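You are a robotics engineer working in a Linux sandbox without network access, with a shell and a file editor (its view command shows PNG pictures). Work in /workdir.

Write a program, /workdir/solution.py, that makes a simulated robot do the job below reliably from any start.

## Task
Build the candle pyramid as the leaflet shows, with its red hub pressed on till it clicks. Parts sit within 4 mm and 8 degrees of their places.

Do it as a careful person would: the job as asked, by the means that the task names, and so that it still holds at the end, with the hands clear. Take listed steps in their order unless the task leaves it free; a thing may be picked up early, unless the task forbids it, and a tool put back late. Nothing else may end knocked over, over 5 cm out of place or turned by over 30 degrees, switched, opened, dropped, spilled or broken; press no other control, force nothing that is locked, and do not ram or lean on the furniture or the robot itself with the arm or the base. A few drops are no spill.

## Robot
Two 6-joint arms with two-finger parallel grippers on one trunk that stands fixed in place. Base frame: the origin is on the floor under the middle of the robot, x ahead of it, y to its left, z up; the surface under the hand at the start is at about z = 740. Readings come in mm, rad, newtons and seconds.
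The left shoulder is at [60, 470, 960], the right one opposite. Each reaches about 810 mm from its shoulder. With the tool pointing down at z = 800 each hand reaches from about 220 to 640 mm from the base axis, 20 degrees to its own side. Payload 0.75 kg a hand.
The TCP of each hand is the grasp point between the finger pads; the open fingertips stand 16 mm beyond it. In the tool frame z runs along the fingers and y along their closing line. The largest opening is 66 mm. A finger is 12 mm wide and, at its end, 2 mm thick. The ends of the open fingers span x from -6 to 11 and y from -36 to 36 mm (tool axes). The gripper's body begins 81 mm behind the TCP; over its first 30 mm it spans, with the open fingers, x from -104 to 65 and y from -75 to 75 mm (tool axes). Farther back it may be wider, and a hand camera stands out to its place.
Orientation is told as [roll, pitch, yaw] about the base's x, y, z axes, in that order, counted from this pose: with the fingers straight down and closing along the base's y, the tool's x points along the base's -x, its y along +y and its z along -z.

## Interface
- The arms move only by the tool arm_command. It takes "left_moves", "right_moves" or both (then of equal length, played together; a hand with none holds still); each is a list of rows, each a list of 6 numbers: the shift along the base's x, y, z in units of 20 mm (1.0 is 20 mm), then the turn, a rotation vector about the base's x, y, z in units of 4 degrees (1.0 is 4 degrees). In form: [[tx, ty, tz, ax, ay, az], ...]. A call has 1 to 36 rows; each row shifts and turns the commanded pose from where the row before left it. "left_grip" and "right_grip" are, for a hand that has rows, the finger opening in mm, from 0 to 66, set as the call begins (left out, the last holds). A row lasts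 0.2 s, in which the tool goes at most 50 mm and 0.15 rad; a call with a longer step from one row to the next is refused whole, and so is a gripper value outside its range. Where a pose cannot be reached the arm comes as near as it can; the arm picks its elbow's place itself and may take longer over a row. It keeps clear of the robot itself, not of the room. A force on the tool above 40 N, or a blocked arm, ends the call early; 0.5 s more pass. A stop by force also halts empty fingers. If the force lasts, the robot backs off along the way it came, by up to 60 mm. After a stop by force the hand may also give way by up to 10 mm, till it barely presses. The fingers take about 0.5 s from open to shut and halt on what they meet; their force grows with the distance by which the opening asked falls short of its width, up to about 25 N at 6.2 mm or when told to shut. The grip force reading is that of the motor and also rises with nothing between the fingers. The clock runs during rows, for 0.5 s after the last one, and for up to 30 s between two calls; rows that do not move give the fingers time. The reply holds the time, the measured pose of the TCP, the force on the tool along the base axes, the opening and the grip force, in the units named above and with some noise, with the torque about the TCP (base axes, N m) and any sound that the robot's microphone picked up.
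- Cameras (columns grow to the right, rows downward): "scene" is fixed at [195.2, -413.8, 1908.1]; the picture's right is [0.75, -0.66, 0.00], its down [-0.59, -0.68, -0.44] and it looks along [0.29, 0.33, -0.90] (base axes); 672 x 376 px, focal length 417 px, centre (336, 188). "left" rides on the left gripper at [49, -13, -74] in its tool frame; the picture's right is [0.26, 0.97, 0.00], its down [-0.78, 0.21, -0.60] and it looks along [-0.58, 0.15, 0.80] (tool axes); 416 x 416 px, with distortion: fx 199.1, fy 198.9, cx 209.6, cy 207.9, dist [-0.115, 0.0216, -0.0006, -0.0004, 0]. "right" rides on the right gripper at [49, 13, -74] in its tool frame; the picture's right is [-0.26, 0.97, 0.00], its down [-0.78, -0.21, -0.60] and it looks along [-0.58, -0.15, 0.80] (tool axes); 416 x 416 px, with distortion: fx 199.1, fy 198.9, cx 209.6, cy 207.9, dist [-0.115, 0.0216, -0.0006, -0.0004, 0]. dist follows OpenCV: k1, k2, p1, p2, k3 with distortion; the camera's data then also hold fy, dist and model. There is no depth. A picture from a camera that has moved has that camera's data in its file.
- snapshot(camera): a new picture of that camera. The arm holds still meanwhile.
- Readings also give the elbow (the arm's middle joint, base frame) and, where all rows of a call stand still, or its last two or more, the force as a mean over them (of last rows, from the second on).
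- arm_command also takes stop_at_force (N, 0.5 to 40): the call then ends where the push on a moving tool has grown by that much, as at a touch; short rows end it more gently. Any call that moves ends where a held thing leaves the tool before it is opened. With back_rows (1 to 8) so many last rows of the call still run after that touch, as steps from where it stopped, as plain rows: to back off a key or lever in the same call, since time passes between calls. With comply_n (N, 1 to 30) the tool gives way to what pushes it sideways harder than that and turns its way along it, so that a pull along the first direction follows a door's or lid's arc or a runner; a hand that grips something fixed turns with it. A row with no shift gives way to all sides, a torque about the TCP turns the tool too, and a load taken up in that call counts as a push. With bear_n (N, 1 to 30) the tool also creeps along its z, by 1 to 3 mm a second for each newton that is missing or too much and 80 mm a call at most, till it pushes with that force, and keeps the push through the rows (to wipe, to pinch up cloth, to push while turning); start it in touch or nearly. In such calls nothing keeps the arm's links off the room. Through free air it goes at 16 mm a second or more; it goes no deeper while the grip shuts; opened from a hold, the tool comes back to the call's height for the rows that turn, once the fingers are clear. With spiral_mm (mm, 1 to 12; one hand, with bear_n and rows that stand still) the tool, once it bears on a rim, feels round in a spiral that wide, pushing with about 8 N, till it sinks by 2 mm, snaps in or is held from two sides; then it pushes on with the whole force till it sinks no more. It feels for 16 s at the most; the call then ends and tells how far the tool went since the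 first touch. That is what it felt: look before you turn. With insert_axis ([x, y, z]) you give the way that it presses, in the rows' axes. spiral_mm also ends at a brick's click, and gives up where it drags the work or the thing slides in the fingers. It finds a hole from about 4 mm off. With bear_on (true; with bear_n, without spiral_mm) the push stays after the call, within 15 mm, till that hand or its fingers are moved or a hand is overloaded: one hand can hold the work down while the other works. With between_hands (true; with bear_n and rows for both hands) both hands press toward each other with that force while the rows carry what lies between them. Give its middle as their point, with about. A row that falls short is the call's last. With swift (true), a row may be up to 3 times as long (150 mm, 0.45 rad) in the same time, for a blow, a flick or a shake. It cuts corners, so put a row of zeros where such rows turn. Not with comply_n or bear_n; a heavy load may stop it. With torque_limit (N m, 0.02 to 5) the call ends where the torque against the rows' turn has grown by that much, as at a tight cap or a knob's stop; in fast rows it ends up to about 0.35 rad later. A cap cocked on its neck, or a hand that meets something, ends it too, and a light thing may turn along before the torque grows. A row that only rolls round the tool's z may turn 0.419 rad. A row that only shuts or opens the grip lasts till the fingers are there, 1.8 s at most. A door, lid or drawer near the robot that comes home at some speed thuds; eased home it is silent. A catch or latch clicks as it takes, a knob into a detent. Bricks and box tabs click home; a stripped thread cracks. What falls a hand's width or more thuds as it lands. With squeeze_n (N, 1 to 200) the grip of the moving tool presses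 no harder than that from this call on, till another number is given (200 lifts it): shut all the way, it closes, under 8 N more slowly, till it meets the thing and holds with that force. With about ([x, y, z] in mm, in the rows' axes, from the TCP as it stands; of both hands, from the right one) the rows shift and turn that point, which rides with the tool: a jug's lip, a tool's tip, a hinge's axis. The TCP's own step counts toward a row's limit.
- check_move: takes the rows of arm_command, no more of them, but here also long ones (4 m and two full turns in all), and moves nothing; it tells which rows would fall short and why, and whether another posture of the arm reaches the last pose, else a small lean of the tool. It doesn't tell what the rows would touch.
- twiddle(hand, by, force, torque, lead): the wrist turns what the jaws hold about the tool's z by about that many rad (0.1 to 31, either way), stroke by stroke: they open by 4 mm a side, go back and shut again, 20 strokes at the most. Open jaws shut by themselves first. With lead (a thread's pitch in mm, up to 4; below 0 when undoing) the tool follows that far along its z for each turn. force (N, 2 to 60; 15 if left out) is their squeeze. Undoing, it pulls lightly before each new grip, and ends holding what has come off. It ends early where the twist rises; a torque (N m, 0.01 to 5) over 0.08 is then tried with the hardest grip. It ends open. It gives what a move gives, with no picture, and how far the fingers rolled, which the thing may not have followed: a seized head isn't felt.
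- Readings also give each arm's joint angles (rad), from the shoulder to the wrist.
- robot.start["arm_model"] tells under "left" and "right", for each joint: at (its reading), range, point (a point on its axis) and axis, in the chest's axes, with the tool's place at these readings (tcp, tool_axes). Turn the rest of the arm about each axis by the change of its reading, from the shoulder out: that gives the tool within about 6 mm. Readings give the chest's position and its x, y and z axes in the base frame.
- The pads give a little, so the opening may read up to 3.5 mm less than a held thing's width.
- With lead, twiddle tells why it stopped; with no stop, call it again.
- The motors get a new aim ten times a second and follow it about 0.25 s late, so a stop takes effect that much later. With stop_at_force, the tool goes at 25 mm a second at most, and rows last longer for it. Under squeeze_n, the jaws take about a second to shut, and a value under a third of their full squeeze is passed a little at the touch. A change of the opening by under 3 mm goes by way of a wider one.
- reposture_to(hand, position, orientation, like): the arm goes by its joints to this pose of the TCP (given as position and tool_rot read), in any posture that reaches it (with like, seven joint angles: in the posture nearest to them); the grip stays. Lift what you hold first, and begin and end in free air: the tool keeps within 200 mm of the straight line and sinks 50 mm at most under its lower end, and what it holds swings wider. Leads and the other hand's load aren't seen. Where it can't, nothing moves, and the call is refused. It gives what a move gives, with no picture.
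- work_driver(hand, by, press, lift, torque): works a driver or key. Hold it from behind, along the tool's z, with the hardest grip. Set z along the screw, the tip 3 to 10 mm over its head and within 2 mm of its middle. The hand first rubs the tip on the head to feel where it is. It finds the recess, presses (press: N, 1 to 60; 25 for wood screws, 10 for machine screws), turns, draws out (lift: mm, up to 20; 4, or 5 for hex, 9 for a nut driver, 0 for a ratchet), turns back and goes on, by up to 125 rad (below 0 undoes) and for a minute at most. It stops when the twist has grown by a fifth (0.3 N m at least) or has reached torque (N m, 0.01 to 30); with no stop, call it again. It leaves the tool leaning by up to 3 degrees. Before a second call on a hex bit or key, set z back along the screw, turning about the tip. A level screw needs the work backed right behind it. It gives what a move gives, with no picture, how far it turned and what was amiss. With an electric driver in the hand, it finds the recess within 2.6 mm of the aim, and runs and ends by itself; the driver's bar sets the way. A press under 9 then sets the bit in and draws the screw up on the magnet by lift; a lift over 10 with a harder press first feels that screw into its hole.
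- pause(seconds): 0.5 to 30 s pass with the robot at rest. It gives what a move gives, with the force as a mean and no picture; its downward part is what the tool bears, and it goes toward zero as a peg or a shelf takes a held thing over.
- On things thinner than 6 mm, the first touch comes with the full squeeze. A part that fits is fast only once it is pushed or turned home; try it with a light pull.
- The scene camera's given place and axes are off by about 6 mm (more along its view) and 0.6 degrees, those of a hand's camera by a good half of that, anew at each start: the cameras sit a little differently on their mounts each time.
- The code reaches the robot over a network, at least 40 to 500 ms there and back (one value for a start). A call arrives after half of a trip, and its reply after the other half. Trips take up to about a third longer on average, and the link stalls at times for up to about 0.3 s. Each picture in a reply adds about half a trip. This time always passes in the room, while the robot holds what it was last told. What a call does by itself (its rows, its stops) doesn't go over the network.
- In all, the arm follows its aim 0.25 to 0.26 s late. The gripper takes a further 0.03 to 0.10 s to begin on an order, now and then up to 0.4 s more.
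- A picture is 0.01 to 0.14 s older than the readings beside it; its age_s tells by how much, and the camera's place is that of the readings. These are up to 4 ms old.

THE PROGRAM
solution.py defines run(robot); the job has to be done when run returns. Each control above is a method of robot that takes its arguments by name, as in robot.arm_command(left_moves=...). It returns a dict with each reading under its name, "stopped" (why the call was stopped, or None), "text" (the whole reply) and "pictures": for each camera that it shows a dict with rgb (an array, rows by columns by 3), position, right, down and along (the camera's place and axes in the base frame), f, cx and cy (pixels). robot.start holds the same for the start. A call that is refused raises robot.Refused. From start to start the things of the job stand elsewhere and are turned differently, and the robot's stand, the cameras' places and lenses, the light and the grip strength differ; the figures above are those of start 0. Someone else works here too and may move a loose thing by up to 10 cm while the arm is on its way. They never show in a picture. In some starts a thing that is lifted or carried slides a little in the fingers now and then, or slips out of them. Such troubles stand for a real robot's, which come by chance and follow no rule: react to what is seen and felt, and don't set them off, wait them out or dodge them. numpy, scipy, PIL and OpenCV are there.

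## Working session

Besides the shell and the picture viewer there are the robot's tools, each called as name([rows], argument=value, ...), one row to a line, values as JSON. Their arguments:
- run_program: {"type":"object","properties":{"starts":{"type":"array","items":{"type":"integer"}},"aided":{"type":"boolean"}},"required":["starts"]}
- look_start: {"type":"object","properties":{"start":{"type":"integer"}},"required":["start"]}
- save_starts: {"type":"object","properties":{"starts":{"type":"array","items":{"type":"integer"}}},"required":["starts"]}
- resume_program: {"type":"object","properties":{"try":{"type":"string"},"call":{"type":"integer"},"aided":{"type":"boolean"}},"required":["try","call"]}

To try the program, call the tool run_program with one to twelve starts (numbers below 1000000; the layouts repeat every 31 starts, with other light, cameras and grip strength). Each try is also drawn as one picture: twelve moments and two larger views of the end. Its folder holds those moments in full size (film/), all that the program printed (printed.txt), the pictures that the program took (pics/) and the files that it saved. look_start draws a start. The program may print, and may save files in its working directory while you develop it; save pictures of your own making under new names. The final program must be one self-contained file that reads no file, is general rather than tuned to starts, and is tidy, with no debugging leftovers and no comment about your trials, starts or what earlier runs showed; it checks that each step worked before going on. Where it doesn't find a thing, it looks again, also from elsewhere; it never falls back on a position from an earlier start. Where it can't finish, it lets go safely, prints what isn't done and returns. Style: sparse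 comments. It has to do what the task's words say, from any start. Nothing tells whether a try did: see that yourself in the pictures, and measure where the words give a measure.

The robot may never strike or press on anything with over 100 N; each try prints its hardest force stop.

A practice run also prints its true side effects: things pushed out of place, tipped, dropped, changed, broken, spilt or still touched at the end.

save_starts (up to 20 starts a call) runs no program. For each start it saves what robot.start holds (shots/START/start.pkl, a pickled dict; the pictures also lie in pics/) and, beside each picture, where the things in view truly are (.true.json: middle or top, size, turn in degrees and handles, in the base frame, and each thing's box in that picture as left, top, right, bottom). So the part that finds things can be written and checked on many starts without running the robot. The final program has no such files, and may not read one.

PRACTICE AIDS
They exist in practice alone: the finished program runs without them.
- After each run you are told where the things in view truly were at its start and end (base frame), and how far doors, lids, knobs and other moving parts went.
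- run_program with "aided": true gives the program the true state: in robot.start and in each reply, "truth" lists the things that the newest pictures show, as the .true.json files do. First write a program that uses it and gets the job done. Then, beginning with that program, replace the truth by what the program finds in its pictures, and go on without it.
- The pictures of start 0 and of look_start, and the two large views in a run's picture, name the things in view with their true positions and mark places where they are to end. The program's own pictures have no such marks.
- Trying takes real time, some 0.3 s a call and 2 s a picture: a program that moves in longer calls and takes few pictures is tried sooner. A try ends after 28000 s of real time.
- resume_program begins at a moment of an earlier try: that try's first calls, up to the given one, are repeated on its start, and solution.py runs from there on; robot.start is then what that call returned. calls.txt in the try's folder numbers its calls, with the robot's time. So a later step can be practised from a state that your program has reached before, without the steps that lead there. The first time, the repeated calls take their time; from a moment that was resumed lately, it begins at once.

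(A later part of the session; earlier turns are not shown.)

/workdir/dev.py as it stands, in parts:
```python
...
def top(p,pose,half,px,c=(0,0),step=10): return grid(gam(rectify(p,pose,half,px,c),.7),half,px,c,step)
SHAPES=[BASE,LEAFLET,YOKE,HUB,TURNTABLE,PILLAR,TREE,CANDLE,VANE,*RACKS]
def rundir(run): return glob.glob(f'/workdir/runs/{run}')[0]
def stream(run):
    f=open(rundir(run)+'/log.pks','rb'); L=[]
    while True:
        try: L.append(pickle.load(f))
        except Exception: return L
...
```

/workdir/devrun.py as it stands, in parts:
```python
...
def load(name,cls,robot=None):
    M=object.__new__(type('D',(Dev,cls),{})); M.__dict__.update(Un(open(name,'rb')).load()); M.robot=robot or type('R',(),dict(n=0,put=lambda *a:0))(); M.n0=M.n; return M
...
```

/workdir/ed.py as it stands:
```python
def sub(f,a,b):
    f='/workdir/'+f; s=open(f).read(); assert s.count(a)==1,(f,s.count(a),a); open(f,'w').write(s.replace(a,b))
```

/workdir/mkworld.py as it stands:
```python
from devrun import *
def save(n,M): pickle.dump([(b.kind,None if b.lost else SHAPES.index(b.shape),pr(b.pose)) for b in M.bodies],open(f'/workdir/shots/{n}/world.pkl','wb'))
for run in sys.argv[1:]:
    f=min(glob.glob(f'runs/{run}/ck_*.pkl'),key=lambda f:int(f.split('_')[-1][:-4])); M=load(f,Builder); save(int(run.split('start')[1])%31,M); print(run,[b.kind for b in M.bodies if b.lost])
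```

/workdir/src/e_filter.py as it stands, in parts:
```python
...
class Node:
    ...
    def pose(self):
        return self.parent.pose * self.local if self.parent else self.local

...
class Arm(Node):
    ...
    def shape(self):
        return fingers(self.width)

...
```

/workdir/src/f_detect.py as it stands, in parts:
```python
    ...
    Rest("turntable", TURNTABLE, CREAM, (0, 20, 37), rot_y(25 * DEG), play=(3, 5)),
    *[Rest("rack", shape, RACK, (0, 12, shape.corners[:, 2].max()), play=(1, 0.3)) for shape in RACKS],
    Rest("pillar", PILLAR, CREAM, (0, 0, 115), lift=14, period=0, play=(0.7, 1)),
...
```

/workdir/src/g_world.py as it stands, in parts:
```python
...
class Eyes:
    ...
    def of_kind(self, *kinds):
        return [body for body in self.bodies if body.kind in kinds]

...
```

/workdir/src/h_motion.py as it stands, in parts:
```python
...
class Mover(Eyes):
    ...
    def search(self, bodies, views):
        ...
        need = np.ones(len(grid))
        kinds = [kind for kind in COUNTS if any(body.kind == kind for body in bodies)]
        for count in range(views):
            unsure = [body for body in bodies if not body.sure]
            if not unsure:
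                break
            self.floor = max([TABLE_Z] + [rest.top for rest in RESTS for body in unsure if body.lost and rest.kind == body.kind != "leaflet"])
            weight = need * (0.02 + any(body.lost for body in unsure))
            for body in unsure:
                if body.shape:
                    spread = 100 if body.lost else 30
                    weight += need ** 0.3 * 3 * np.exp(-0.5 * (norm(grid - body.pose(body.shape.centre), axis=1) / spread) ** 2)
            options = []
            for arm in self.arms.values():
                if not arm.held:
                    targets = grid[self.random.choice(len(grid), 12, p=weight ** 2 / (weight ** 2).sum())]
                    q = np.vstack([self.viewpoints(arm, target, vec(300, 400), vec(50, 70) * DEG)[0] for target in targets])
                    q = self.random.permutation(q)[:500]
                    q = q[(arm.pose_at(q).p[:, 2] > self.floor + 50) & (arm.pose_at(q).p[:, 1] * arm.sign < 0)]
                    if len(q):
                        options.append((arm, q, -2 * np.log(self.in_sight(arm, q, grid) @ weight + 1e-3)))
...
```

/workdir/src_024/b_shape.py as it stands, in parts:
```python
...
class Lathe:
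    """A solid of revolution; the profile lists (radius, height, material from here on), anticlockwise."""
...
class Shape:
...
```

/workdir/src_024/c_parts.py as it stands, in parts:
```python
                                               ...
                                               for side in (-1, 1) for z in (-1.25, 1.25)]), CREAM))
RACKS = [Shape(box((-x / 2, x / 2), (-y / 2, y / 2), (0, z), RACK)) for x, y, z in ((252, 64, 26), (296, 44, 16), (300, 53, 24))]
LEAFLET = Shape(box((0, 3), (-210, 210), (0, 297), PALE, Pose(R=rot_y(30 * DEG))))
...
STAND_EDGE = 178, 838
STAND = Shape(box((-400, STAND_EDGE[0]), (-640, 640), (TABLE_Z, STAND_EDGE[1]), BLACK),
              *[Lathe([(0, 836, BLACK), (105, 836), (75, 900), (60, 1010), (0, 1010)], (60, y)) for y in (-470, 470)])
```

run_program(starts=[124,125,126,127,128,129,130,131,132,133,134,135], aided=true)

```text
start 124: the program ran to its end; ended at 64 s after 22 calls; force stops 0; side effects: none; picture: runs/025_start124/film.png
truly, at the start (base frame, mm): pyramid base middle [484.0, 4.0, 760.0], turned -85.0 degrees; turntable middle [579.0, -512.0, 835.0], turned 41.0 degrees; little fir tree middle [380.0, 163.0, 772.0], turned -178.0 degrees; pyramid candle middle [323.0, 427.0, 782.0], turned -94.0 degrees; little fir tree middle [345.0, 297.0, 772.0], turned -118.0 degrees; pyramid candle middle [320.0, 382.0, 782.0], turned -94.0 degrees; little fir tree middle [291.0, 75.0, 772.0], turned 111.0 degrees; pyramid candle middle [316.0, 337.0, 782.0], turned -94.0 degrees; turned pillar middle [504.0, -216.0, 841.0], turned -76.0 degrees; turned pillar middle [514.0, -260.0, 841.0], turned -76.0 degrees; turned pillar middle [525.0, -303.0, 841.0], turned -76.0 degrees; three-armed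 yoke middle [366.0, -220.0, 745.0], turned -88.0 degrees; pyramid vane middle [579.0, 436.0, 747.0], turned -12.0 degrees; pyramid vane middle [508.0, 365.0, 765.0], turned 0.0 degrees; pyramid vane middle [404.0, 346.0, 747.0], turned 79.0 degrees; pyramid vane middle [508.0, 265.0, 765.0], turned 0.0 degrees
truly, at the end (base frame, mm): pyramid base middle [484.0, 4.0, 760.0], turned -85.0 degrees; turntable middle [579.0, -512.0, 835.0], turned 41.0 degrees; little fir tree middle [380.0, 163.0, 772.0], turned -178.0 degrees; pyramid candle middle [323.0, 427.0, 782.0], turned -94.0 degrees; little fir tree middle [345.0, 297.0, 772.0], turned -118.0 degrees; pyramid candle middle [320.0, 382.0, 782.0], turned -94.0 degrees; little fir tree middle [291.0, 75.0, 772.0], turned 111.0 degrees; pyramid candle middle [316.0, 337.0, 782.0], turned -94.0 degrees; turned pillar middle [504.0, -216.0, 841.0], turned -76.0 degrees; turned pillar middle [514.0, -260.0, 841.0], turned -76.0 degrees; turned pillar middle [525.0, -303.0, 841.0], turned -76.0 degrees; three-armed yoke middle [366.0, -220.0, 745.0], turned -88.0 degrees; pyramid vane middle [579.0, 436.0, 747.0], turned -12.0 degrees; pyramid vane middle [508.0, 365.0, 765.0], turned 0.0 degrees; pyramid vane middle [404.0, 346.0, 747.0], turned 79.0 degrees; pyramid vane middle [508.0, 265.0, 765.0], turned 0.0 degrees

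start 125: the program ran to its end; ended at 56 s after 17 calls; force stops 0; side effects: none; picture: runs/025_start125/film.png
truly, at the start (base frame, mm): pyramid base middle [501.0, -103.0, 760.0], turned -88.0 degrees; turntable middle [526.0, -612.0, 835.0], turned 169.0 degrees; little fir tree middle [426.0, 103.0, 772.0], turned -95.0 degrees; pyramid candle middle [345.0, 272.0, 782.0], turned -87.0 degrees; little fir tree middle [465.0, 467.0, 772.0], turned -122.0 degrees; pyramid candle middle [348.0, 227.0, 782.0], turned -87.0 degrees; little fir tree middle [669.0, 97.0, 772.0], turned 8.0 degrees; pyramid candle middle [350.0, 182.0, 782.0], turned -87.0 degrees; turned pillar middle [614.0, -334.0, 841.0], turned -108.0 degrees; turned pillar middle [601.0, -377.0, 841.0], turned -108.0 degrees; turned pillar middle [587.0, -420.0, 841.0], turned -108.0 degrees; three-armed yoke middle [396.0, -342.0, 745.0], turned -96.0 degrees; pyramid vane middle [423.0, 370.0, 747.0], turned -106.0 degrees; pyramid vane middle [654.0, 314.0, 747.0], turned 46.0 degrees; pyramid vane middle [558.0, 215.0, 765.0], turned 0.0 degrees; pyramid vane middle [558.0, 165.0, 765.0], turned 0.0 degrees
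truly, at the end (base frame, mm): pyramid base middle [501.0, -103.0, 760.0], turned -88.0 degrees; turntable middle [526.0, -612.0, 835.0], turned 169.0 degrees; little fir tree middle [426.0, 103.0, 772.0], turned -95.0 degrees; pyramid candle middle [345.0, 272.0, 782.0], turned -87.0 degrees; little fir tree middle [465.0, 467.0, 772.0], turned -122.0 degrees; pyramid candle middle [348.0, 227.0, 782.0], turned -87.0 degrees; little fir tree middle [669.0, 97.0, 772.0], turned 8.0 degrees; pyramid candle middle [350.0, 182.0, 782.0], turned -87.0 degrees; turned pillar middle [614.0, -334.0, 841.0], turned -108.0 degrees; turned pillar middle [587.0, -420.0, 841.0], turned -108.0 degrees; three-armed yoke middle [396.0, -342.0, 745.0], turned -96.0 degrees; pyramid vane middle [423.0, 370.0, 747.0], turned -106.0 degrees; pyramid vane middle [654.0, 314.0, 747.0], turned 46.0 degrees; pyramid vane middle [558.0, 215.0, 765.0], turned 0.0 degrees; pyramid vane middle [558.0, 165.0, 765.0], turned 0.0 degrees; pyramid vane middle [351.0, -162.0, 747.0], turned -105.0 degrees

start 126: the program ran to its end; ended at 54 s after 19 calls; force stops 0; side effects: none; picture: runs/025_start126/film.png
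truly, at the start (base frame, mm): pyramid base middle [409.0, -51.0, 760.0], turned 177.0 degrees; turntable middle [607.0, -449.0, 835.0], turned 32.0 degrees; little fir tree middle [332.0, 262.0, 772.0], turned 38.0 degrees; pyramid candle middle [239.0, 307.0, 782.0], turned -85.0 degrees; little fir tree middle [240.0, 22.0, 772.0], turned 70.0 degrees; pyramid candle middle [244.0, 262.0, 782.0], turned -85.0 degrees; little fir tree middle [238.0, 432.0, 772.0], turned -64.0 degrees; pyramid candle middle [248.0, 217.0, 782.0], turned -85.0 degrees; turned pillar middle [488.0, -278.0, 841.0], turned -88.0 degrees; turned pillar middle [489.0, -323.0, 841.0], turned -88.0 degrees; turned pillar middle [490.0, -368.0, 841.0], turned -88.0 degrees; three-armed yoke middle [335.0, -269.0, 745.0], turned -175.0 degrees; pyramid vane middle [523.0, 428.0, 747.0], turned 93.0 degrees; pyramid vane middle [346.0, 437.0, 747.0], turned 94.0 degrees; pyramid vane middle [483.0, 259.0, 765.0], turned -3.0 degrees; pyramid vane middle [481.0, 209.0, 765.0], turned -3.0 degrees
truly, at the end (base frame, mm): pyramid base middle [409.0, -51.0, 760.0], turned 177.0 degrees; turntable middle [607.0, -449.0, 835.0], turned 32.0 degrees; little fir tree middle [332.0, 262.0, 772.0], turned 38.0 degrees; pyramid candle middle [239.0, 307.0, 782.0], turned -85.0 degrees; little fir tree middle [240.0, 22.0, 772.0], turned 70.0 degrees; pyramid candle middle [244.0, 262.0, 782.0], turned -85.0 degrees; little fir tree middle [238.0, 432.0, 772.0], turned -64.0 degrees; pyramid candle middle [248.0, 217.0, 782.0], turned -85.0 degrees; turned pillar middle [488.0, -278.0, 841.0], turned -88.0 degrees; turned pillar middle [489.0, -323.0, 841.0], turned -88.0 degrees; turned pillar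 middle [490.0, -368.0, 841.0], turned -88.0 degrees; three-armed yoke middle [335.0, -269.0, 745.0], turned -175.0 degrees; pyramid vane middle [523.0, 428.0, 747.0], turned 93.0 degrees; pyramid vane middle [346.0, 437.0, 747.0], turned 94.0 degrees; pyramid vane middle [483.0, 259.0, 765.0], turned -3.0 degrees; pyramid vane middle [481.0, 209.0, 765.0], turned -3.0 degrees

start 127: the program ran to its end; ended at 117 s after 46 calls; force stops 0; side effects: none; picture: runs/025_start127/film.png
truly, at the start (base frame, mm): pyramid base middle [403.0, 3.0, 760.0], turned 97.0 degrees; turntable middle [544.0, -250.0, 844.0], turned -53.0 degrees; little fir tree middle [238.0, 12.0, 751.0], turned -83.0 degrees; pyramid candle middle [197.0, 360.0, 782.0], turned -90.0 degrees; little fir tree middle [562.0, 247.0, 772.0], turned 144.0 degrees; pyramid candle middle [197.0, 315.0, 782.0], turned -90.0 degrees; little fir tree middle [243.0, 493.0, 751.0], turned 132.0 degrees; pyramid candle middle [197.0, 270.0, 782.0], turned -90.0 degrees; turned pillar middle [434.0, -175.0, 841.0], turned -91.0 degrees; turned pillar middle [433.0, -220.0, 841.0], turned -91.0 degrees; turned pillar middle [432.0, -265.0, 841.0], turned -91.0 degrees; three-armed yoke middle [276.0, -264.0, 745.0], turned -78.0 degrees; pyramid vane middle [409.0, 424.0, 765.0], turned 0.0 degrees; pyramid vane middle [420.0, 534.0, 747.0], turned -165.0 degrees; pyramid vane middle [409.0, 324.0, 765.0], turned 0.0 degrees; pyramid vane middle [275.0, 252.0, 747.0], turned -85.0 degrees
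truly, at the end (base frame, mm): pyramid base middle [403.0, 3.0, 760.0], turned 97.0 degrees; turntable middle [544.0, -250.0, 844.0], turned -53.0 degrees; little fir tree middle [238.0, 12.0, 751.0], turned -83.0 degrees; pyramid candle middle [197.0, 360.0, 782.0], turned -90.0 degrees; little fir tree middle [562.0, 247.0, 772.0], turned 144.0 degrees; pyramid candle middle [197.0, 315.0, 782.0], turned -90.0 degrees; little fir tree middle [243.0, 493.0, 751.0], turned 132.0 degrees; pyramid candle middle [197.0, 270.0, 782.0], turned -90.0 degrees; turned pillar middle [434.0, -175.0, 841.0], turned -91.0 degrees; turned pillar middle [433.0, -220.0, 841.0], turned -91.0 degrees; turned pillar middle [432.0, -265.0, 841.0], turned -91.0 degrees; three-armed yoke middle [276.0, -264.0, 745.0], turned -78.0 degrees; pyramid vane middle [409.0, 424.0, 765.0], turned 0.0 degrees; pyramid vane middle [420.0, 534.0, 747.0], turned -165.0 degrees; pyramid vane middle [409.0, 324.0, 765.0], turned 0.0 degrees; pyramid vane middle [275.0, 252.0, 747.0], turned -85.0 degrees

start 128: the program ran to its end; ended at 88 s after 28 calls; force stops 0; side effects: none; picture: runs/025_start128/film.png
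truly, at the start (base frame, mm): pyramid base middle [468.0, -200.0, 760.0], turned -90.0 degrees; turntable middle [485.0, -661.0, 844.0], turned -109.0 degrees; little fir tree middle [310.0, 286.0, 772.0], turned 73.0 degrees; pyramid candle middle [299.0, 132.0, 782.0], turned -95.0 degrees; little fir tree middle [278.0, -268.0, 772.0], turned -30.0 degrees; pyramid candle middle [295.0, 87.0, 782.0], turned -95.0 degrees; little fir tree middle [400.0, -53.0, 772.0], turned 25.0 degrees; pyramid candle middle [291.0, 42.0, 782.0], turned -95.0 degrees; turned pillar middle [546.0, -362.0, 841.0], turned -85.0 degrees; turned pillar middle [550.0, -407.0, 841.0], turned -85.0 degrees; turned pillar middle [553.0, -452.0, 841.0], turned -85.0 degrees; three-armed yoke middle [376.0, -446.0, 745.0], turned 119.0 degrees; pyramid vane middle [411.0, 320.0, 747.0], turned 21.0 degrees; pyramid vane middle [686.0, 187.0, 747.0], turned 59.0 degrees; pyramid vane middle [600.0, 83.0, 747.0], turned -5.0 degrees; pyramid vane middle [385.0, 66.0, 747.0], turned 61.0 degrees
truly, at the end (base frame, mm): pyramid base middle [468.0, -200.0, 760.0], turned -90.0 degrees; turntable middle [485.0, -661.0, 844.0], turned -109.0 degrees; little fir tree middle [310.0, 286.0, 772.0], turned 73.0 degrees; pyramid candle middle [299.0, 132.0, 782.0], turned -95.0 degrees; little fir tree middle [278.0, -268.0, 772.0], turned -30.0 degrees; pyramid candle middle [295.0, 87.0, 782.0], turned -95.0 degrees; little fir tree middle [400.0, -53.0, 772.0], turned 25.0 degrees; pyramid candle middle [291.0, 42.0, 782.0], turned -95.0 degrees; turned pillar middle [546.0, -362.0, 841.0], turned -85.0 degrees; turned pillar middle [550.0, -407.0, 841.0], turned -85.0 degrees; turned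 pillar middle [553.0, -452.0, 841.0], turned -85.0 degrees; three-armed yoke middle [376.0, -446.0, 745.0], turned 119.0 degrees; pyramid vane middle [411.0, 320.0, 747.0], turned 21.0 degrees; pyramid vane middle [686.0, 187.0, 747.0], turned 59.0 degrees; pyramid vane middle [600.0, 83.0, 747.0], turned -5.0 degrees; pyramid vane middle [385.0, 66.0, 747.0], turned 61.0 degrees

start 129: the program ran to its end; ended at 62 s after 25 calls; force stops 0; side effects: none; picture: runs/025_start129/film.png
truly, at the start (base frame, mm): pyramid base middle [409.0, -133.0, 760.0], turned -88.0 degrees; turntable middle [702.0, -449.0, 844.0], turned 121.0 degrees; little fir tree middle [245.0, -181.0, 772.0], turned -114.0 degrees; pyramid candle middle [235.0, 262.0, 782.0], turned -92.0 degrees; little fir tree middle [449.0, 360.0, 772.0], turned 12.0 degrees; pyramid candle middle [233.0, 217.0, 782.0], turned -92.0 degrees; little fir tree middle [582.0, 190.0, 772.0], turned 129.0 degrees; pyramid candle middle [232.0, 172.0, 782.0], turned -92.0 degrees; turned pillar middle [488.0, -340.0, 841.0], turned -90.0 degrees; turned pillar middle [488.0, -385.0, 841.0], turned -90.0 degrees; turned pillar middle [488.0, -430.0, 841.0], turned -90.0 degrees; three-armed yoke middle [306.0, -353.0, 745.0], turned 53.0 degrees; pyramid vane middle [531.0, 349.0, 747.0], turned -80.0 degrees; pyramid vane middle [330.0, 250.0, 747.0], turned 83.0 degrees; pyramid vane middle [458.0, 165.0, 765.0], turned 0.0 degrees; pyramid vane middle [535.0, 82.0, 747.0], turned -17.0 degrees
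truly, at the end (base frame, mm): pyramid base middle [409.0, -133.0, 760.0], turned -88.0 degrees; little fir tree middle [245.0, -181.0, 772.0], turned -114.0 degrees; pyramid candle middle [235.0, 262.0, 782.0], turned -92.0 degrees; little fir tree middle [449.0, 360.0, 772.0], turned 12.0 degrees; pyramid candle middle [233.0, 217.0, 782.0], turned -92.0 degrees; little fir tree middle [582.0, 190.0, 772.0], turned 129.0 degrees; pyramid candle middle [232.0, 172.0, 782.0], turned -92.0 degrees; turned pillar middle [488.0, -340.0, 841.0], turned -90.0 degrees; turned pillar middle [488.0, -385.0, 841.0], turned -90.0 degrees; turned pillar middle [488.0, -430.0, 841.0], turned -90.0 degrees; three-armed yoke middle [306.0, -353.0, 745.0], turned 53.0 degrees; pyramid vane middle [531.0, 349.0, 747.0], turned -80.0 degrees; pyramid vane middle [330.0, 250.0, 747.0], turned 83.0 degrees; pyramid vane middle [458.0, 165.0, 765.0], turned 0.0 degrees; pyramid vane middle [535.0, 82.0, 747.0], turned -17.0 degrees; pyramid vane middle [581.0, -296.0, 747.0], turned -103.0 degrees

start 130: the program ran to its end; ended at 78 s after 26 calls; force stops 0; side effects: none; picture: runs/025_start130/film.png
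truly, at the start (base frame, mm): pyramid base middle [466.0, 39.0, 760.0], turned 93.0 degrees; turntable middle [637.0, -161.0, 844.0], turned 94.0 degrees; little fir tree middle [236.0, 119.0, 772.0], turned 65.0 degrees; pyramid candle middle [241.0, 474.0, 782.0], turned -92.0 degrees; little fir tree middle [342.0, 379.0, 772.0], turned -160.0 degrees; pyramid candle middle [239.0, 429.0, 782.0], turned -92.0 degrees; little fir tree middle [553.0, 335.0, 772.0], turned 147.0 degrees; pyramid candle middle [238.0, 384.0, 782.0], turned -92.0 degrees; turned pillar middle [486.0, -133.0, 841.0], turned -96.0 degrees; turned pillar middle [481.0, -178.0, 841.0], turned -96.0 degrees; turned pillar middle [476.0, -223.0, 841.0], turned -96.0 degrees; three-armed yoke middle [331.0, -188.0, 745.0], turned 7.0 degrees; pyramid vane middle [604.0, 435.0, 747.0], turned 115.0 degrees; pyramid vane middle [451.0, 414.0, 765.0], turned 1.0 degrees; pyramid vane middle [452.0, 364.0, 765.0], turned 1.0 degrees; pyramid vane middle [453.0, 314.0, 765.0], turned 1.0 degrees
truly, at the end (base frame, mm): pyramid base middle [466.0, 39.0, 760.0], turned 93.0 degrees; turntable middle [637.0, -161.0, 844.0], turned 94.0 degrees; little fir tree middle [236.0, 119.0, 772.0], turned 65.0 degrees; pyramid candle middle [239.0, 429.0, 782.0], turned -92.0 degrees; little fir tree middle [553.0, 335.0, 772.0], turned 147.0 degrees; pyramid candle middle [238.0, 384.0, 782.0], turned -92.0 degrees; turned pillar middle [486.0, -133.0, 841.0], turned -96.0 degrees; turned pillar middle [481.0, -178.0, 841.0], turned -96.0 degrees; turned pillar middle [476.0, -223.0, 841.0], turned -96.0 degrees; three-armed yoke middle [331.0, -188.0, 745.0], turned 7.0 degrees; pyramid vane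 middle [604.0, 435.0, 747.0], turned 115.0 degrees; pyramid vane middle [451.0, 414.0, 765.0], turned 1.0 degrees; pyramid vane middle [452.0, 364.0, 765.0], turned 1.0 degrees; pyramid vane middle [453.0, 314.0, 765.0], turned 1.0 degrees; pyramid vane middle [280.0, 31.0, 747.0], turned -145.0 degrees; pyramid vane middle [455.0, 214.0, 765.0], turned 1.0 degrees

start 131: the program ran to its end; ended at 71 s after 24 calls; force stops 0; side effects: none; picture: runs/025_start131/film.png
truly, at the start (base frame, mm): pyramid base middle [405.0, -153.0, 760.0], turned -92.0 degrees; turntable middle [641.0, -427.0, 844.0], turned 15.0 degrees; little fir tree middle [553.0, 62.0, 772.0], turned -52.0 degrees; pyramid candle middle [228.0, 233.0, 782.0], turned -84.0 degrees; little fir tree middle [344.0, 191.0, 772.0], turned 90.0 degrees; pyramid candle middle [233.0, 188.0, 782.0], turned -84.0 degrees; little fir tree middle [257.0, -237.0, 772.0], turned -68.0 degrees; pyramid candle middle [237.0, 144.0, 782.0], turned -84.0 degrees; turned pillar middle [475.0, -309.0, 841.0], turned -90.0 degrees; turned pillar middle [474.0, -354.0, 841.0], turned -90.0 degrees; turned pillar middle [474.0, -399.0, 841.0], turned -90.0 degrees; three-armed yoke middle [289.0, -351.0, 745.0], turned -92.0 degrees; pyramid vane middle [558.0, 333.0, 747.0], turned -117.0 degrees; pyramid vane middle [458.0, 215.0, 765.0], turned 0.0 degrees; pyramid vane middle [287.0, 399.0, 747.0], turned 103.0 degrees; pyramid vane middle [458.0, 115.0, 765.0], turned 0.0 degrees
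truly, at the end (base frame, mm): pyramid base middle [405.0, -153.0, 760.0], turned -92.0 degrees; turntable middle [641.0, -427.0, 844.0], turned 15.0 degrees; little fir tree middle [553.0, 62.0, 772.0], turned -52.0 degrees; pyramid candle middle [228.0, 233.0, 782.0], turned -84.0 degrees; little fir tree middle [344.0, 191.0, 772.0], turned 90.0 degrees; pyramid candle middle [233.0, 188.0, 782.0], turned -84.0 degrees; little fir tree middle [257.0, -237.0, 772.0], turned -68.0 degrees; pyramid candle middle [237.0, 144.0, 782.0], turned -84.0 degrees; turned pillar middle [475.0, -309.0, 841.0], turned -90.0 degrees; turned pillar middle [474.0, -354.0, 841.0], turned -90.0 degrees; turned pillar middle [474.0, -399.0, 841.0], turned -90.0 degrees; three-armed yoke middle [289.0, -351.0, 745.0], turned -92.0 degrees; pyramid vane middle [558.0, 333.0, 747.0], turned -117.0 degrees; pyramid vane middle [458.0, 215.0, 765.0], turned 0.0 degrees; pyramid vane middle [287.0, 399.0, 747.0], turned 103.0 degrees; pyramid vane middle [458.0, 115.0, 765.0], turned 0.0 degrees

start 132: the program ran to its end; ended at 49 s after 17 calls; force stops 0; side effects: none; picture: runs/025_start132/film.png
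truly, at the start (base frame, mm): pyramid base middle [418.0, -150.0, 760.0], turned -90.0 degrees; turntable middle [582.0, -564.0, 835.0], turned 146.0 degrees; little fir tree middle [309.0, 138.0, 772.0], turned 114.0 degrees; pyramid candle middle [253.0, 252.0, 782.0], turned -93.0 degrees; little fir tree middle [257.0, -81.0, 772.0], turned 36.0 degrees; pyramid candle middle [250.0, 207.0, 782.0], turned -93.0 degrees; little fir tree middle [315.0, 3.0, 772.0], turned 30.0 degrees; pyramid candle middle [248.0, 163.0, 782.0], turned -93.0 degrees; turned pillar middle [487.0, -360.0, 841.0], turned -92.0 degrees; turned pillar middle [485.0, -405.0, 841.0], turned -92.0 degrees; turned pillar middle [484.0, -450.0, 841.0], turned -92.0 degrees; three-armed yoke middle [310.0, -415.0, 745.0], turned 14.0 degrees; pyramid vane middle [583.0, 213.0, 747.0], turned -63.0 degrees; pyramid vane middle [293.0, 332.0, 747.0], turned 178.0 degrees; pyramid vane middle [458.0, 165.0, 765.0], turned 0.0 degrees; pyramid vane middle [458.0, 115.0, 765.0], turned 0.0 degrees
truly, at the end (base frame, mm): pyramid base middle [418.0, -150.0, 760.0], turned -90.0 degrees; turntable middle [582.0, -564.0, 835.0], turned 146.0 degrees; little fir tree middle [309.0, 138.0, 772.0], turned 114.0 degrees; pyramid candle middle [253.0, 252.0, 782.0], turned -93.0 degrees; little fir tree middle [257.0, -81.0, 772.0], turned 36.0 degrees; pyramid candle middle [250.0, 207.0, 782.0], turned -93.0 degrees; little fir tree middle [315.0, 3.0, 772.0], turned 30.0 degrees; pyramid candle middle [248.0, 163.0, 782.0], turned -93.0 degrees; turned pillar middle [487.0, -360.0, 841.0], turned -92.0 degrees; turned pillar middle [485.0, -405.0, 841.0], turned -92.0 degrees; turned pillar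 middle [484.0, -450.0, 841.0], turned -92.0 degrees; three-armed yoke middle [310.0, -415.0, 745.0], turned 14.0 degrees; pyramid vane middle [583.0, 213.0, 747.0], turned -63.0 degrees; pyramid vane middle [293.0, 332.0, 747.0], turned 178.0 degrees; pyramid vane middle [458.0, 165.0, 765.0], turned 0.0 degrees; pyramid vane middle [458.0, 115.0, 765.0], turned 0.0 degrees

start 133: the program ran to its end; ended at 84 s after 31 calls; force stops 0; side effects: none; picture: runs/025_start133/film.png
truly, at the start (base frame, mm): pyramid base middle [316.0, -6.0, 760.0], turned -178.0 degrees; turntable middle [421.0, -478.0, 835.0], turned -39.0 degrees; little fir tree middle [510.0, 138.0, 772.0], turned 107.0 degrees; pyramid candle middle [220.0, 397.0, 782.0], turned -83.0 degrees; little fir tree middle [340.0, 389.0, 772.0], turned 154.0 degrees; pyramid candle middle [225.0, 352.0, 782.0], turned -83.0 degrees; little fir tree middle [345.0, 157.0, 772.0], turned -43.0 degrees; pyramid candle middle [230.0, 307.0, 782.0], turned -83.0 degrees; turned pillar middle [449.0, -180.0, 841.0], turned -91.0 degrees; turned pillar middle [448.0, -225.0, 841.0], turned -91.0 degrees; turned pillar middle [447.0, -270.0, 841.0], turned -91.0 degrees; three-armed yoke middle [321.0, -224.0, 745.0], turned -93.0 degrees; pyramid vane middle [561.0, 430.0, 747.0], turned -4.0 degrees; pyramid vane middle [567.0, 241.0, 747.0], turned 69.0 degrees; pyramid vane middle [458.0, 315.0, 765.0], turned 0.0 degrees; pyramid vane middle [500.0, -35.0, 747.0], turned 86.0 degrees
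truly, at the end (base frame, mm): pyramid base middle [316.0, -6.0, 760.0], turned -178.0 degrees; turntable middle [421.0, -478.0, 835.0], turned -39.0 degrees; little fir tree middle [510.0, 138.0, 772.0], turned 107.0 degrees; pyramid candle middle [220.0, 397.0, 782.0], turned -83.0 degrees; little fir tree middle [340.0, 389.0, 772.0], turned 154.0 degrees; pyramid candle middle [225.0, 352.0, 782.0], turned -83.0 degrees; little fir tree middle [345.0, 157.0, 772.0], turned -43.0 degrees; pyramid candle middle [230.0, 307.0, 782.0], turned -83.0 degrees; turned pillar middle [449.0, -180.0, 841.0], turned -91.0 degrees; turned pillar middle [448.0, -225.0, 841.0], turned -91.0 degrees; turned pillar middle [447.0, -270.0, 841.0], turned -91.0 degrees; three-armed yoke middle [321.0, -224.0, 745.0], turned -93.0 degrees; pyramid vane middle [561.0, 430.0, 747.0], turned -4.0 degrees; pyramid vane middle [567.0, 241.0, 747.0], turned 69.0 degrees; pyramid vane middle [458.0, 315.0, 765.0], turned 0.0 degrees; pyramid vane middle [500.0, -35.0, 747.0], turned 86.0 degrees

start 134: the program ran to its end; ended at 48 s after 17 calls; force stops 0; side effects: none; picture: runs/025_start134/film.png
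truly, at the start (base frame, mm): pyramid base middle [498.0, 12.0, 760.0], turned -85.0 degrees; turntable middle [490.0, -423.0, 835.0], turned 132.0 degrees; little fir tree middle [454.0, 251.0, 772.0], turned 147.0 degrees; pyramid candle middle [338.0, 414.0, 782.0], turned -83.0 degrees; little fir tree middle [435.0, 442.0, 772.0], turned -19.0 degrees; pyramid candle middle [343.0, 369.0, 782.0], turned -83.0 degrees; little fir tree middle [332.0, 217.0, 772.0], turned 44.0 degrees; pyramid candle middle [349.0, 325.0, 782.0], turned -83.0 degrees; turned pillar middle [577.0, -232.0, 841.0], turned -84.0 degrees; turned pillar middle [581.0, -277.0, 841.0], turned -84.0 degrees; turned pillar middle [586.0, -321.0, 841.0], turned -84.0 degrees; three-armed yoke middle [433.0, -221.0, 745.0], turned 168.0 degrees; pyramid vane middle [562.0, 425.0, 765.0], turned 0.0 degrees; pyramid vane middle [697.0, 377.0, 747.0], turned -113.0 degrees; pyramid vane middle [563.0, 325.0, 765.0], turned 0.0 degrees; pyramid vane middle [666.0, 65.0, 747.0], turned -98.0 degrees
truly, at the end (base frame, mm): pyramid base middle [498.0, 12.0, 760.0], turned -85.0 degrees; turntable middle [490.0, -423.0, 835.0], turned 132.0 degrees; little fir tree middle [454.0, 251.0, 772.0], turned 147.0 degrees; pyramid candle middle [338.0, 414.0, 782.0], turned -83.0 degrees; little fir tree middle [435.0, 442.0, 772.0], turned -19.0 degrees; pyramid candle middle [343.0, 369.0, 782.0], turned -83.0 degrees; little fir tree middle [332.0, 217.0, 772.0], turned 44.0 degrees; pyramid candle middle [349.0, 325.0, 782.0], turned -83.0 degrees; turned pillar middle [577.0, -232.0, 841.0], turned -84.0 degrees; turned pillar middle [581.0, -277.0, 841.0], turned -84.0 degrees; turned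 pillar middle [586.0, -321.0, 841.0], turned -84.0 degrees; three-armed yoke middle [433.0, -221.0, 745.0], turned 168.0 degrees; pyramid vane middle [562.0, 425.0, 765.0], turned 0.0 degrees; pyramid vane middle [697.0, 377.0, 747.0], turned -113.0 degrees; pyramid vane middle [563.0, 325.0, 765.0], turned 0.0 degrees; pyramid vane middle [666.0, 65.0, 747.0], turned -98.0 degrees

start 135: the program ran to its end; ended at 66 s after 23 calls; force stops 0; side effects: none; picture: runs/025_start135/film.png
truly, at the start (base frame, mm): pyramid base middle [489.0, -61.0, 760.0], turned -90.0 degrees; turntable middle [676.0, -440.0, 835.0], turned -10.0 degrees; little fir tree middle [311.0, -60.0, 772.0], turned -80.0 degrees; pyramid candle middle [271.0, 323.0, 782.0], turned -90.0 degrees; little fir tree middle [642.0, 421.0, 772.0], turned -47.0 degrees; pyramid candle middle [272.0, 278.0, 782.0], turned -90.0 degrees; little fir tree middle [346.0, 127.0, 772.0], turned -46.0 degrees; pyramid candle middle [272.0, 233.0, 782.0], turned -90.0 degrees; turned pillar middle [583.0, -238.0, 841.0], turned -96.0 degrees; turned pillar middle [579.0, -283.0, 841.0], turned -96.0 degrees; turned pillar middle [574.0, -328.0, 841.0], turned -96.0 degrees; three-armed yoke middle [406.0, -321.0, 745.0], turned -130.0 degrees; pyramid vane middle [347.0, 341.0, 747.0], turned 81.0 degrees; pyramid vane middle [498.0, 460.0, 747.0], turned 174.0 degrees; pyramid vane middle [524.0, 238.0, 765.0], turned 2.0 degrees; pyramid vane middle [656.0, 45.0, 747.0], turned 69.0 degrees
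truly, at the end (base frame, mm): pyramid base middle [489.0, -61.0, 760.0], turned -90.0 degrees; turntable middle [676.0, -440.0, 835.0], turned -10.0 degrees; little fir tree middle [311.0, -60.0, 772.0], turned -80.0 degrees; pyramid candle middle [271.0, 323.0, 782.0], turned -90.0 degrees; little fir tree middle [642.0, 421.0, 772.0], turned -47.0 degrees; pyramid candle middle [272.0, 278.0, 782.0], turned -90.0 degrees; little fir tree middle [346.0, 127.0, 772.0], turned -46.0 degrees; pyramid candle middle [272.0, 233.0, 782.0], turned -90.0 degrees; turned pillar middle [583.0, -238.0, 841.0], turned -96.0 degrees; turned pillar middle [579.0, -283.0, 841.0], turned -96.0 degrees; turned pillar middle [574.0, -328.0, 841.0], turned -96.0 degrees; three-armed yoke middle [406.0, -321.0, 745.0], turned -130.0 degrees; pyramid vane middle [347.0, 341.0, 747.0], turned 81.0 degrees; pyramid vane middle [498.0, 460.0, 747.0], turned 174.0 degrees; pyramid vane middle [524.0, 238.0, 765.0], turned 2.0 degrees; pyramid vane middle [656.0, 45.0, 747.0], turned 69.0 degrees
```

```bash
cd /workdir && cat > ev3.py <<'E'
"ev3.py run_dirs: survey result against all truth seen"
from devrun import *
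for run in sys.argv[1:]:
    run=os.path.basename(run.rstrip('/'))
    f=min(glob.glob(f'runs/{run}/ck_*.pkl'),key=lambda f:int(f.split('_')[-1][:-4])); M=load(f,Builder)
    T={}
    for e in stream(run):
        if e[0]=='pic': continue
        if e[0]!='start' and 0: break
        for t in e[2].get('truth') or []: T.setdefault((t['name'],*np.round(np.array(t['centre'])/5)),t)
    errs=[];out=[]
    for t in T.values():
        k=t['name'].split()[-1]; c=np.array(t['centre'])
        d=[b.pose(b.shape.centre)-c for b in M.of_kind(k) if not b.lost]
        if not d: out.append('NO '+k); continue
        d=min(d,key=norm); errs.append((k,d))
    m=np.median([d for k,d in errs],0)
    print(run,int(run.split('start')[1])%31,'t%.0f'%M.last['time'],len(T),'bias',m.round(0),out,[(k,(d-m).round().tolist()) for k,d in errs if norm(d-m)>(6 if k!='yoke' else 22)],'unsure',[(b.kind,round(float(b.trust),2)) for b in M.bodies if not b.sure],'THOROUGH'*M.thorough)
E
python ev3.py runs/025_*; python mkworld.py $(cd runs; ls -d 025_*) | grep -v '\[\]'; grep -h cpu runs/025_*/out.txt | grep -v check | tr '\n' ' '
```

```text
025_start124 0 t64 16 bias [-1. -2. -0.] [] [('yoke', [-28.0, 14.0, 0.0])] unsure [] 
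025_start125 1 t55 16 bias [-1.  3. -0.] [] [('yoke', [-22.0, 17.0, 0.0])] unsure [] 
025_start126 2 t54 16 bias [2. 0. 0.] [] [('yoke', [12.0, 26.0, 0.0])] unsure [] 
025_start127 3 t117 16 bias [-5. -1. -0.] [] [('candle', [0.0, -60.0, -16.0]), ('candle', [0.0, -15.0, -16.0]), ('candle', [0.0, 30.0, -16.0]), ('yoke', [-29.0, 8.0, 1.0])] unsure [('candle', 0.13), ('candle', -0.1), ('candle', -0.1)] THOROUGH
025_start128 4 t87 16 bias [1. 2. 0.] [] [('yoke', [18.0, 24.0, 0.0])] unsure [] 
025_start129 5 t62 17 bias [ 2.  3. -0.] [] [] unsure [] 
025_start130 6 t78 16 bias [ 2.  3. -0.] [] [] unsure [] 
025_start131 7 t71 17 bias [-1. -3.  0.] [] [('yoke', [-26.0, 16.0, 0.0])] unsure [] 
025_start132 8 t48 16 bias [-0. -4.  0.] [] [] unsure [] 
025_start133 9 t84 16 bias [-1. -4. -0.] [] [('yoke', [-26.0, 15.0, 0.0])] unsure [] THOROUGH
025_start134 10 t48 16 bias [ 3. -0. -0.] [] [('yoke', [-9.0, 28.0, 0.0])] unsure [] 
025_start135 11 t66 16 bias [-1.  6. -0.] [] [('turntable', [6.0, 0.0, -1.0]), ('yoke', [-6.0, 26.0, 0.0])] unsure [] 
025_start127 ['candle', 'candle']
cpu 12.180096843 calls 22 cpu 15.098862785 calls 17 cpu 12.975819602 calls 19 cpu 24.104542837 calls 46 cpu 15.555380665999998 calls 28 cpu 10.747835707 calls 25 cpu 13.453200279 calls 26 cpu 13.726025414 calls 24 cpu 9.464671078 calls 17 cpu 16.322690372 calls 31 cpu 14.521043321 calls 17 cpu 16.517260392 calls 23 
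```

```bash
cd /workdir && cut -c1-260 runs/025_start127/out.txt; cat sh.py
```

```text
5 scene discover 2.9s [('base', 0, 405, -3, 0.94), ('leaflet', 1, 626, 94, 0.99), ('yoke', 2, 262, -275, 0.99), ('hub', 3, 245, -485, 0.9), ('turntable', 4, 548, -257, 0.83), ('rack', 6, 435, -281, 0.92), ('rack', 8, 371, 293, 0.92)] unsure tu0.2 ra pi pi pi t
7 left discover 1.9s [('pillar', 9, 392, 220, 0.69), ('tree', 10, 557, 243, 0.95), ('tree', 11, 202, 5, 0.92), ('vane', 14, 354, 170, 1.0), ('vane', 14, 351, 321, 1.0), ('vane', 13, 266, 299, 0.98)] unsure ra pi0.0 pi pi tr0.1 tr ca ca ca va va va
10 right discover 0.9s [('pillar', 9, 425, -268, 0.9), ('pillar', 9, 427, -177, 0.94), ('pillar', 9, 426, -223, 0.95)] unsure ra tr0.1 tr ca ca ca va va va
13 left discover 0.8s [('vane', 13, 467, 548, 1.0), ('vane', 14, 353, 425, 0.87)] unsure ra tr ca ca ca va
15 right discover 0.7s [('rack', 7, 192, 213, 0.91)] unsure ra0.2 tr ca ca ca va
17 right discover 1.2s [] unsure ra0.2 tr ca ca ca va
19 left discover 0.7s [] unsure ra0.0 tr ca ca ca va
21 left discover 1.0s [('tree', 11, 207, 493, 0.98)] unsure ra0.0 ca ca ca va
23 right discover 1.2s [] unsure ra0.0 ca ca ca va
25 right discover 1.9s [('vane', 13, 600, -755, 0.68)] unsure ra0.0 ca ca ca va0.0
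27 left discover 0.4s [('vane', 14, 353, 223, 0.93)] unsure ra0.2 ca ca ca
29 right discover 0.1s [] unsure ca ca ca
31 left discover 0.3s [] unsure ca ca ca
33 right discover 0.3s [('candle', 24, 192, 262, 1.0)] unsure ca0.1 ca ca
35 right discover 0.1s [] unsure ca0.1 ca ca
37 right discover 0.1s [] unsure ca0.1 ca ca
39 left discover 0.0s [] unsure ca0.1 ca ca
41 right discover 0.1s [] unsure ca0.1 ca ca
44 right discover 0.0s [] unsure ca0.1 ca ca
46 right discover 0.1s [] unsure ca0.1 ca ca
== checkpoint 46 t=117 cpu 25
cpu 24.104542837 calls 46
"sh.py run first last [scale cols dots]: overlay sheet of the pictures of these calls"
from dev import *
run=sys.argv[1]; a,b=int(sys.argv[2]),int(sys.argv[3]); s=float(sys.argv[4]) if len(sys.argv)>4 else 1
cols=int(sys.argv[5]) if len(sys.argv)>5 else 4; dots=len(sys.argv)<7 or sys.argv[6]=='1'
if os.path.exists('v/a.png'): os.remove('v/a.png')
sheet([overlay(p,s,dots=dots) for p in pics(run,lambda i,r:a<=i<=b)],cols=cols)
```

```bash
cd /workdir && python sh.py 025_start127 13 46 0.75 5 0
```

```text
(no output)
```

View /workdir/v/a.png

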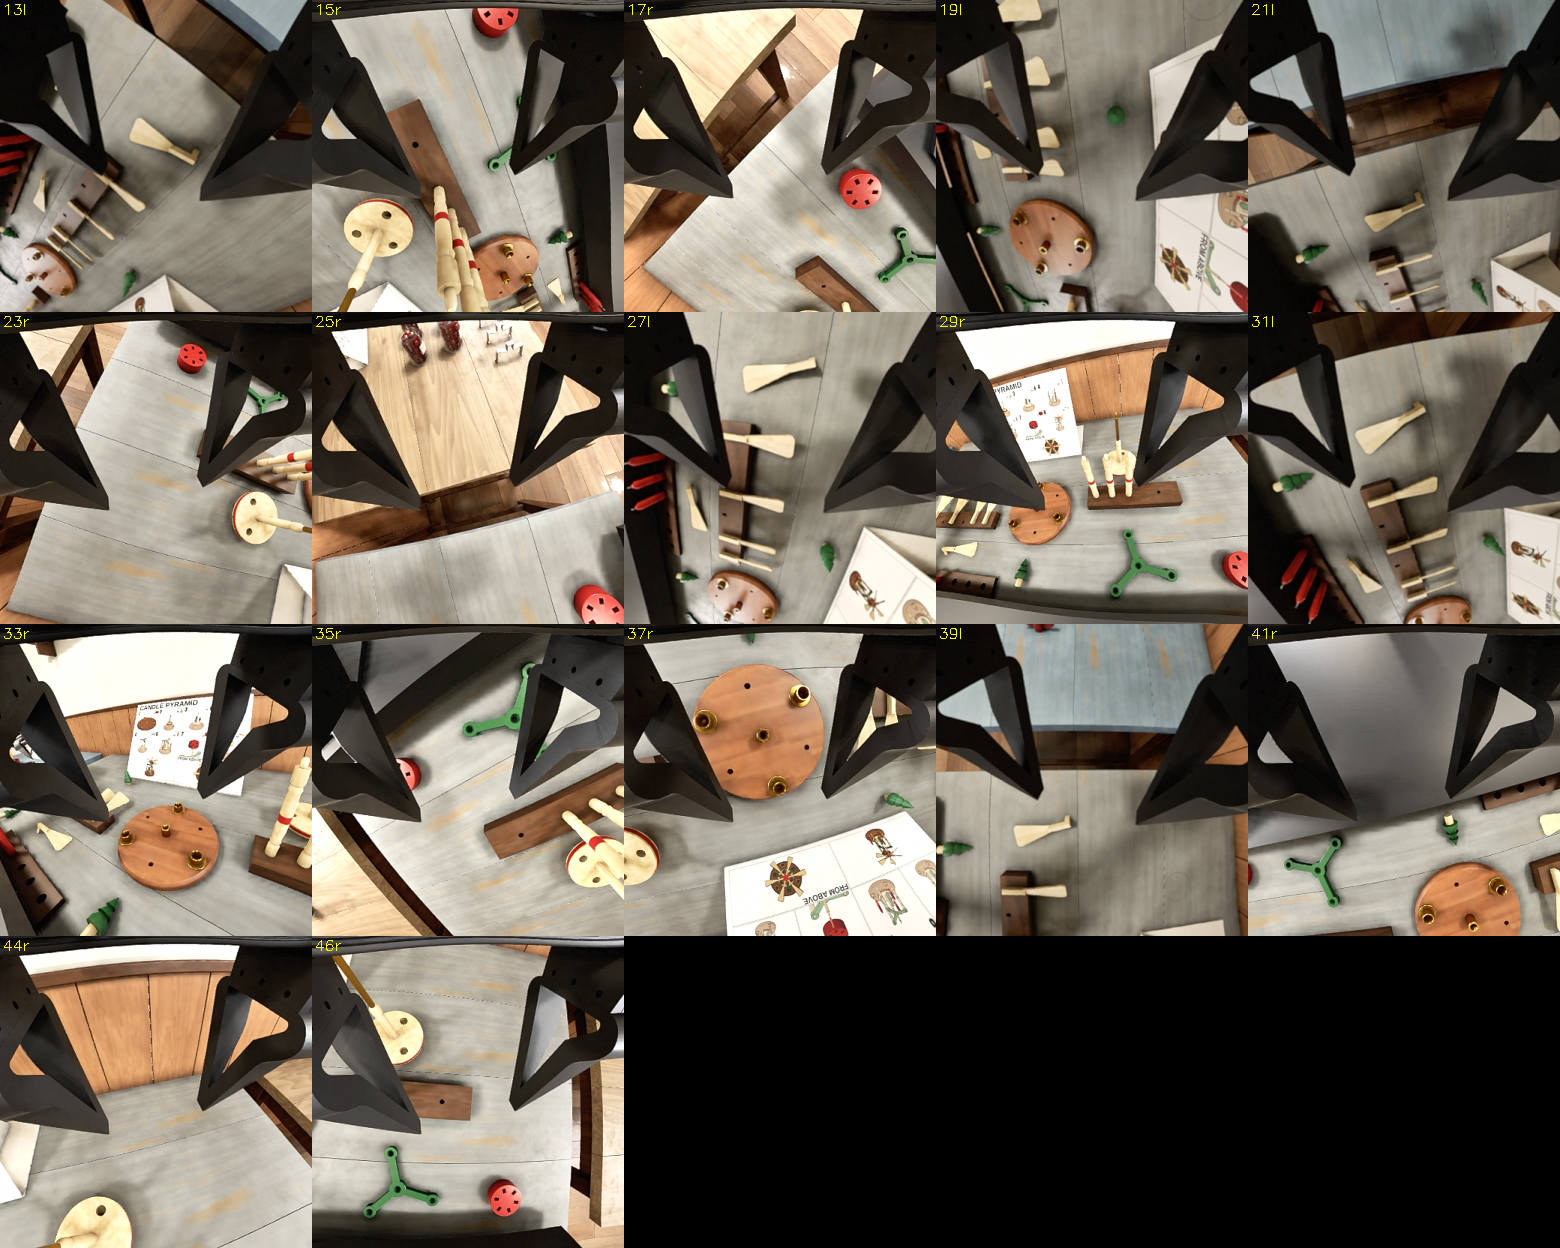

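```bash
cd /workdir && python - <<'E'
from ed import sub
sub('src/c_parts.py','''(TABLE_Z, STAND_EDGE[1]), BLACK),
              *[Lathe([(0, 836, BLACK)''','''(TABLE_Z, STAND_EDGE[1]), ANY),
              *[Lathe([(0, 836, ANY)''')
sub('src/h_motion.py','''            for body in unsure:
                if body.shape:
                    spread = 100 if body.lost else 30
                    weight += need ** 0.3 * 3 * np.exp(-0.5 * (norm(grid - body.pose(body.shape.centre), axis=1) / spread) ** 2)
''','''            for body in unsure:
                for clue in [body] if body.shape else [rack for rack in self.of_kind("rack") if rack.shape is RACKS.get(body.kind, False)]:
                    spread = 100 if body.lost else 30
                    weight += need ** 0.3 * 3 * np.exp(-0.5 * (norm(grid - clue.pose(clue.shape.centre), axis=1) / spread) ** 2)
''')
sub('src/c_parts.py','''RACKS = [Shape(box((-x / 2, x / 2), (-y / 2, y / 2), (0, z), RACK)) for x, y, z in ((252, 64, 26), (296, 44, 16), (300, 53, 24))]''',
'''RACKS = {kind: Shape(box((-x / 2, x / 2), (-y / 2, y / 2), (0, z), RACK))
         for kind, x, y, z in (("pillar", 252, 64, 26), ("candle", 296, 44, 16), ("vane", 300, 53, 24))}''')
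sub('src/f_detect.py','for shape in RACKS]','for shape in RACKS.values()]')
sub('dev.py','VANE,*RACKS]','VANE,*RACKS.values()]')
E
cat t34.py; python t34.py candle 3 025_start127:27 025_start127:31 025_start127:13 025_start127:7 | cut -c1-200
```

```text
from dev import *
kind=sys.argv[1]; n=int(sys.argv[2])
for a in sys.argv[3:]:
    run,i=a.split(':'); p=pics(run,lambda j,r:j==int(i))[0]; scene=p.solids+[(STAND,Pose())]
    F=Fit
    class Fit(F):
        def __init__(s,pic,sc,k,sp): F.__init__(s,pic,sc,k,sp); print('   fit',sc[k][1].p.round(),round(heading(sc[k][1].R[:,0])/DEG),'->',s.pose.p.round(),s.count,round(s.support,2))
    print(a,[ (f.pose.p.round(),round(f.score,2)) for f in detect(p,scene,p.owners(scene),[r for r in RESTS if r.kind==kind],n,variances(2,.4))]); Fit=F
025_start127:27 [(array([191., 359., 745.]), np.float64(0.75)), (array([190., 314., 743.]), np.float64(0.72)), (array([190., 268., 744.]), np.float64(0.69))]
025_start127:31 [(array([194., 361., 746.]), np.float64(0.79)), (array([192., 314., 745.]), np.float64(0.79)), (array([189., 266., 743.]), np.float64(0.75))]
025_start127:13 [(array([184., 351., 745.]), np.float64(0.6)), (array([160., 223., 765.]), np.float64(0.65)), (array([155., 268., 765.]), np.float64(0.6))]
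025_start127:7 [(array([190., 312., 744.]), np.float64(0.81)), (array([190., 265., 744.]), np.float64(0.75)), (array([187., 361., 745.]), np.float64(0.79))]
```

```bash
cd /workdir && (python fake.py 1 2 4 5 6 > /tmp/fa.txt 2>&1 &  python fake.py 7 8 9 10 11 > /tmp/fb.txt 2>&1; wait); cat /tmp/fa.txt /tmp/fb.txt | cut -c1-260
```

```text
tree: out of reach; trying again
tree: out of reach; trying again
tree: out of reach; trying again
tree: out of reach; trying again
tree: out of reach; trying again
tree: out of reach; trying again
tree: out of reach; trying again
tree: out of reach; trying again
tree: out of reach; trying again
Not in place: 1 x tree, 3 x pillar, 1 x yoke, 3 x candle, 1 x hub, 6 x vane
1 Rba down Rtu Ltr Rtr | base moved 46 calls 82 pics 44 t 196 cpu 5
The pyramid is built.
2 Rtu Ltr Rtr Ltr Rpi Rpi Rpi Ryo Lca Rca Lca Lca Rhu Lva Lva Lva T-60 Lva Lva Lva down T100 T20 Lva | base moved 0 calls 362 pics 285 t 1002 cpu 35
vane: out of reach; trying again
vane: out of reach; trying again
vane: out of reach; trying again
vane: out of reach; trying again
vane: out of reach; trying again
vane: out of reach; trying again
vane: out of reach; trying again
vane: out of reach; trying again
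vane: out of reach; trying again
Not in place: 1 x vane
4 Rba down Rtu Rtr Rtr Ltr Rpi Rpi Rpi Ryo Lca Rca Rca Rhu Rva Rva Lva down Rva Lva down Lva Lva down Rva | base moved 59 calls 349 pics 264 t 930 cpu 40
The pyramid is built.
5 Rtu Rtr Ltr T60 Ltr Rpi Rpi Rpi Ryo Rca Lca Lca Rhu Rva T-20 Lva Lva T-80 Lva Lva down Rva Rva down T-40 Rva | base moved 0 calls 367 pics 280 t 1034 cpu 31
Not in place: 1 x candle, 1 x hub, 6 x vane
6 Rtu Ltr Ltr T-20 Ltr Lpi Rpi Rpi Lyo Lca Lca Lca down Lca down Lca down Lca down Lca down Lca down Lca down Lca down Lca down Lca down | base moved 0 calls 299 pics 203 t 702 cpu 56
The pyramid is built.
7 Rtu Rtr Ltr T60 Ltr Rpi Rpi Rpi Ryo Lca Lca Rca Rhu Rva Lva down Lva Lva down Lva down Rva Lva down Rva Lva down Lva down Lva down Lva down Lva down T-80 Lva Lva down Lva down Lva down T-120 T-40 Lva | base moved 0 calls 492 pics 340 t 1299 cpu 78
vane: no place on the table; trying again
vane: no place on the table; trying again
vane: no place on the table; trying again
vane: no free way; trying again
vane: no free way; trying again
Not in place: 2 x vane
8 Rba down Rtu Rtr Ltr Ltr Rpi Rpi Rpi Ryo Lca Rca Lca Rhu Lva T-120 Lva T-40 Lva Lva Rva down down down down Rva down Lva Lva Lva down Lva down Lva down Lva down Lva down T20 | base moved 34 calls 403 pics 283 t 1038 cpu 68
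The pyramid is built.
9 Rtu Ltr Ltr T80 Ltr Rpi Rpi Rpi Ryo Lca Rca Lca Lca Rhu Lva Lva Lva T40 Lva Lva down Lva Rva down Rva down Rva | base moved 0 calls 384 pics 294 t 1052 cpu 34
vane: out of reach; trying again
vane: out of reach; trying again
vane: out of reach; trying again
vane: out of reach; trying again
vane: out of reach; trying again
vane: out of reach; trying again
vane: out of reach; trying again
vane: out of reach; trying again
vane: out of reach; trying again
Not in place: 1 x vane
10 Rtu Ltr Ltr T40 Ltr Rpi Rpi Rpi Ryo Lca Rca Lca Lca Rhu Lva T80 Lva T-20 Lva Lva down Lva down T20 Rva Lva down Lva down Lva down Lva down T-100 T-40 Lva | base moved 0 calls 440 pics 308 t 1096 cpu 53
vane: no free way; trying again
vane: no free way; trying again
vane: out of reach; trying again
vane: out of reach; trying again
vane: out of reach; trying again
vane: out of reach; trying again
vane: out of reach; trying again
vane: out of reach; trying again
vane: out of reach; trying again
vane: out of reach; trying again
vane: out of reach; trying again
Not in place: 1 x vane
11 Rtu Rtr Ltr T80 Ltr Rpi Rpi Rpi Ryo Lca Lca Rca Lca Rhu Lva T100 Lva T80 Lva Lva down down Rva Lva down down Lva | base moved 0 calls 374 pics 275 t 967 cpu 38
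```

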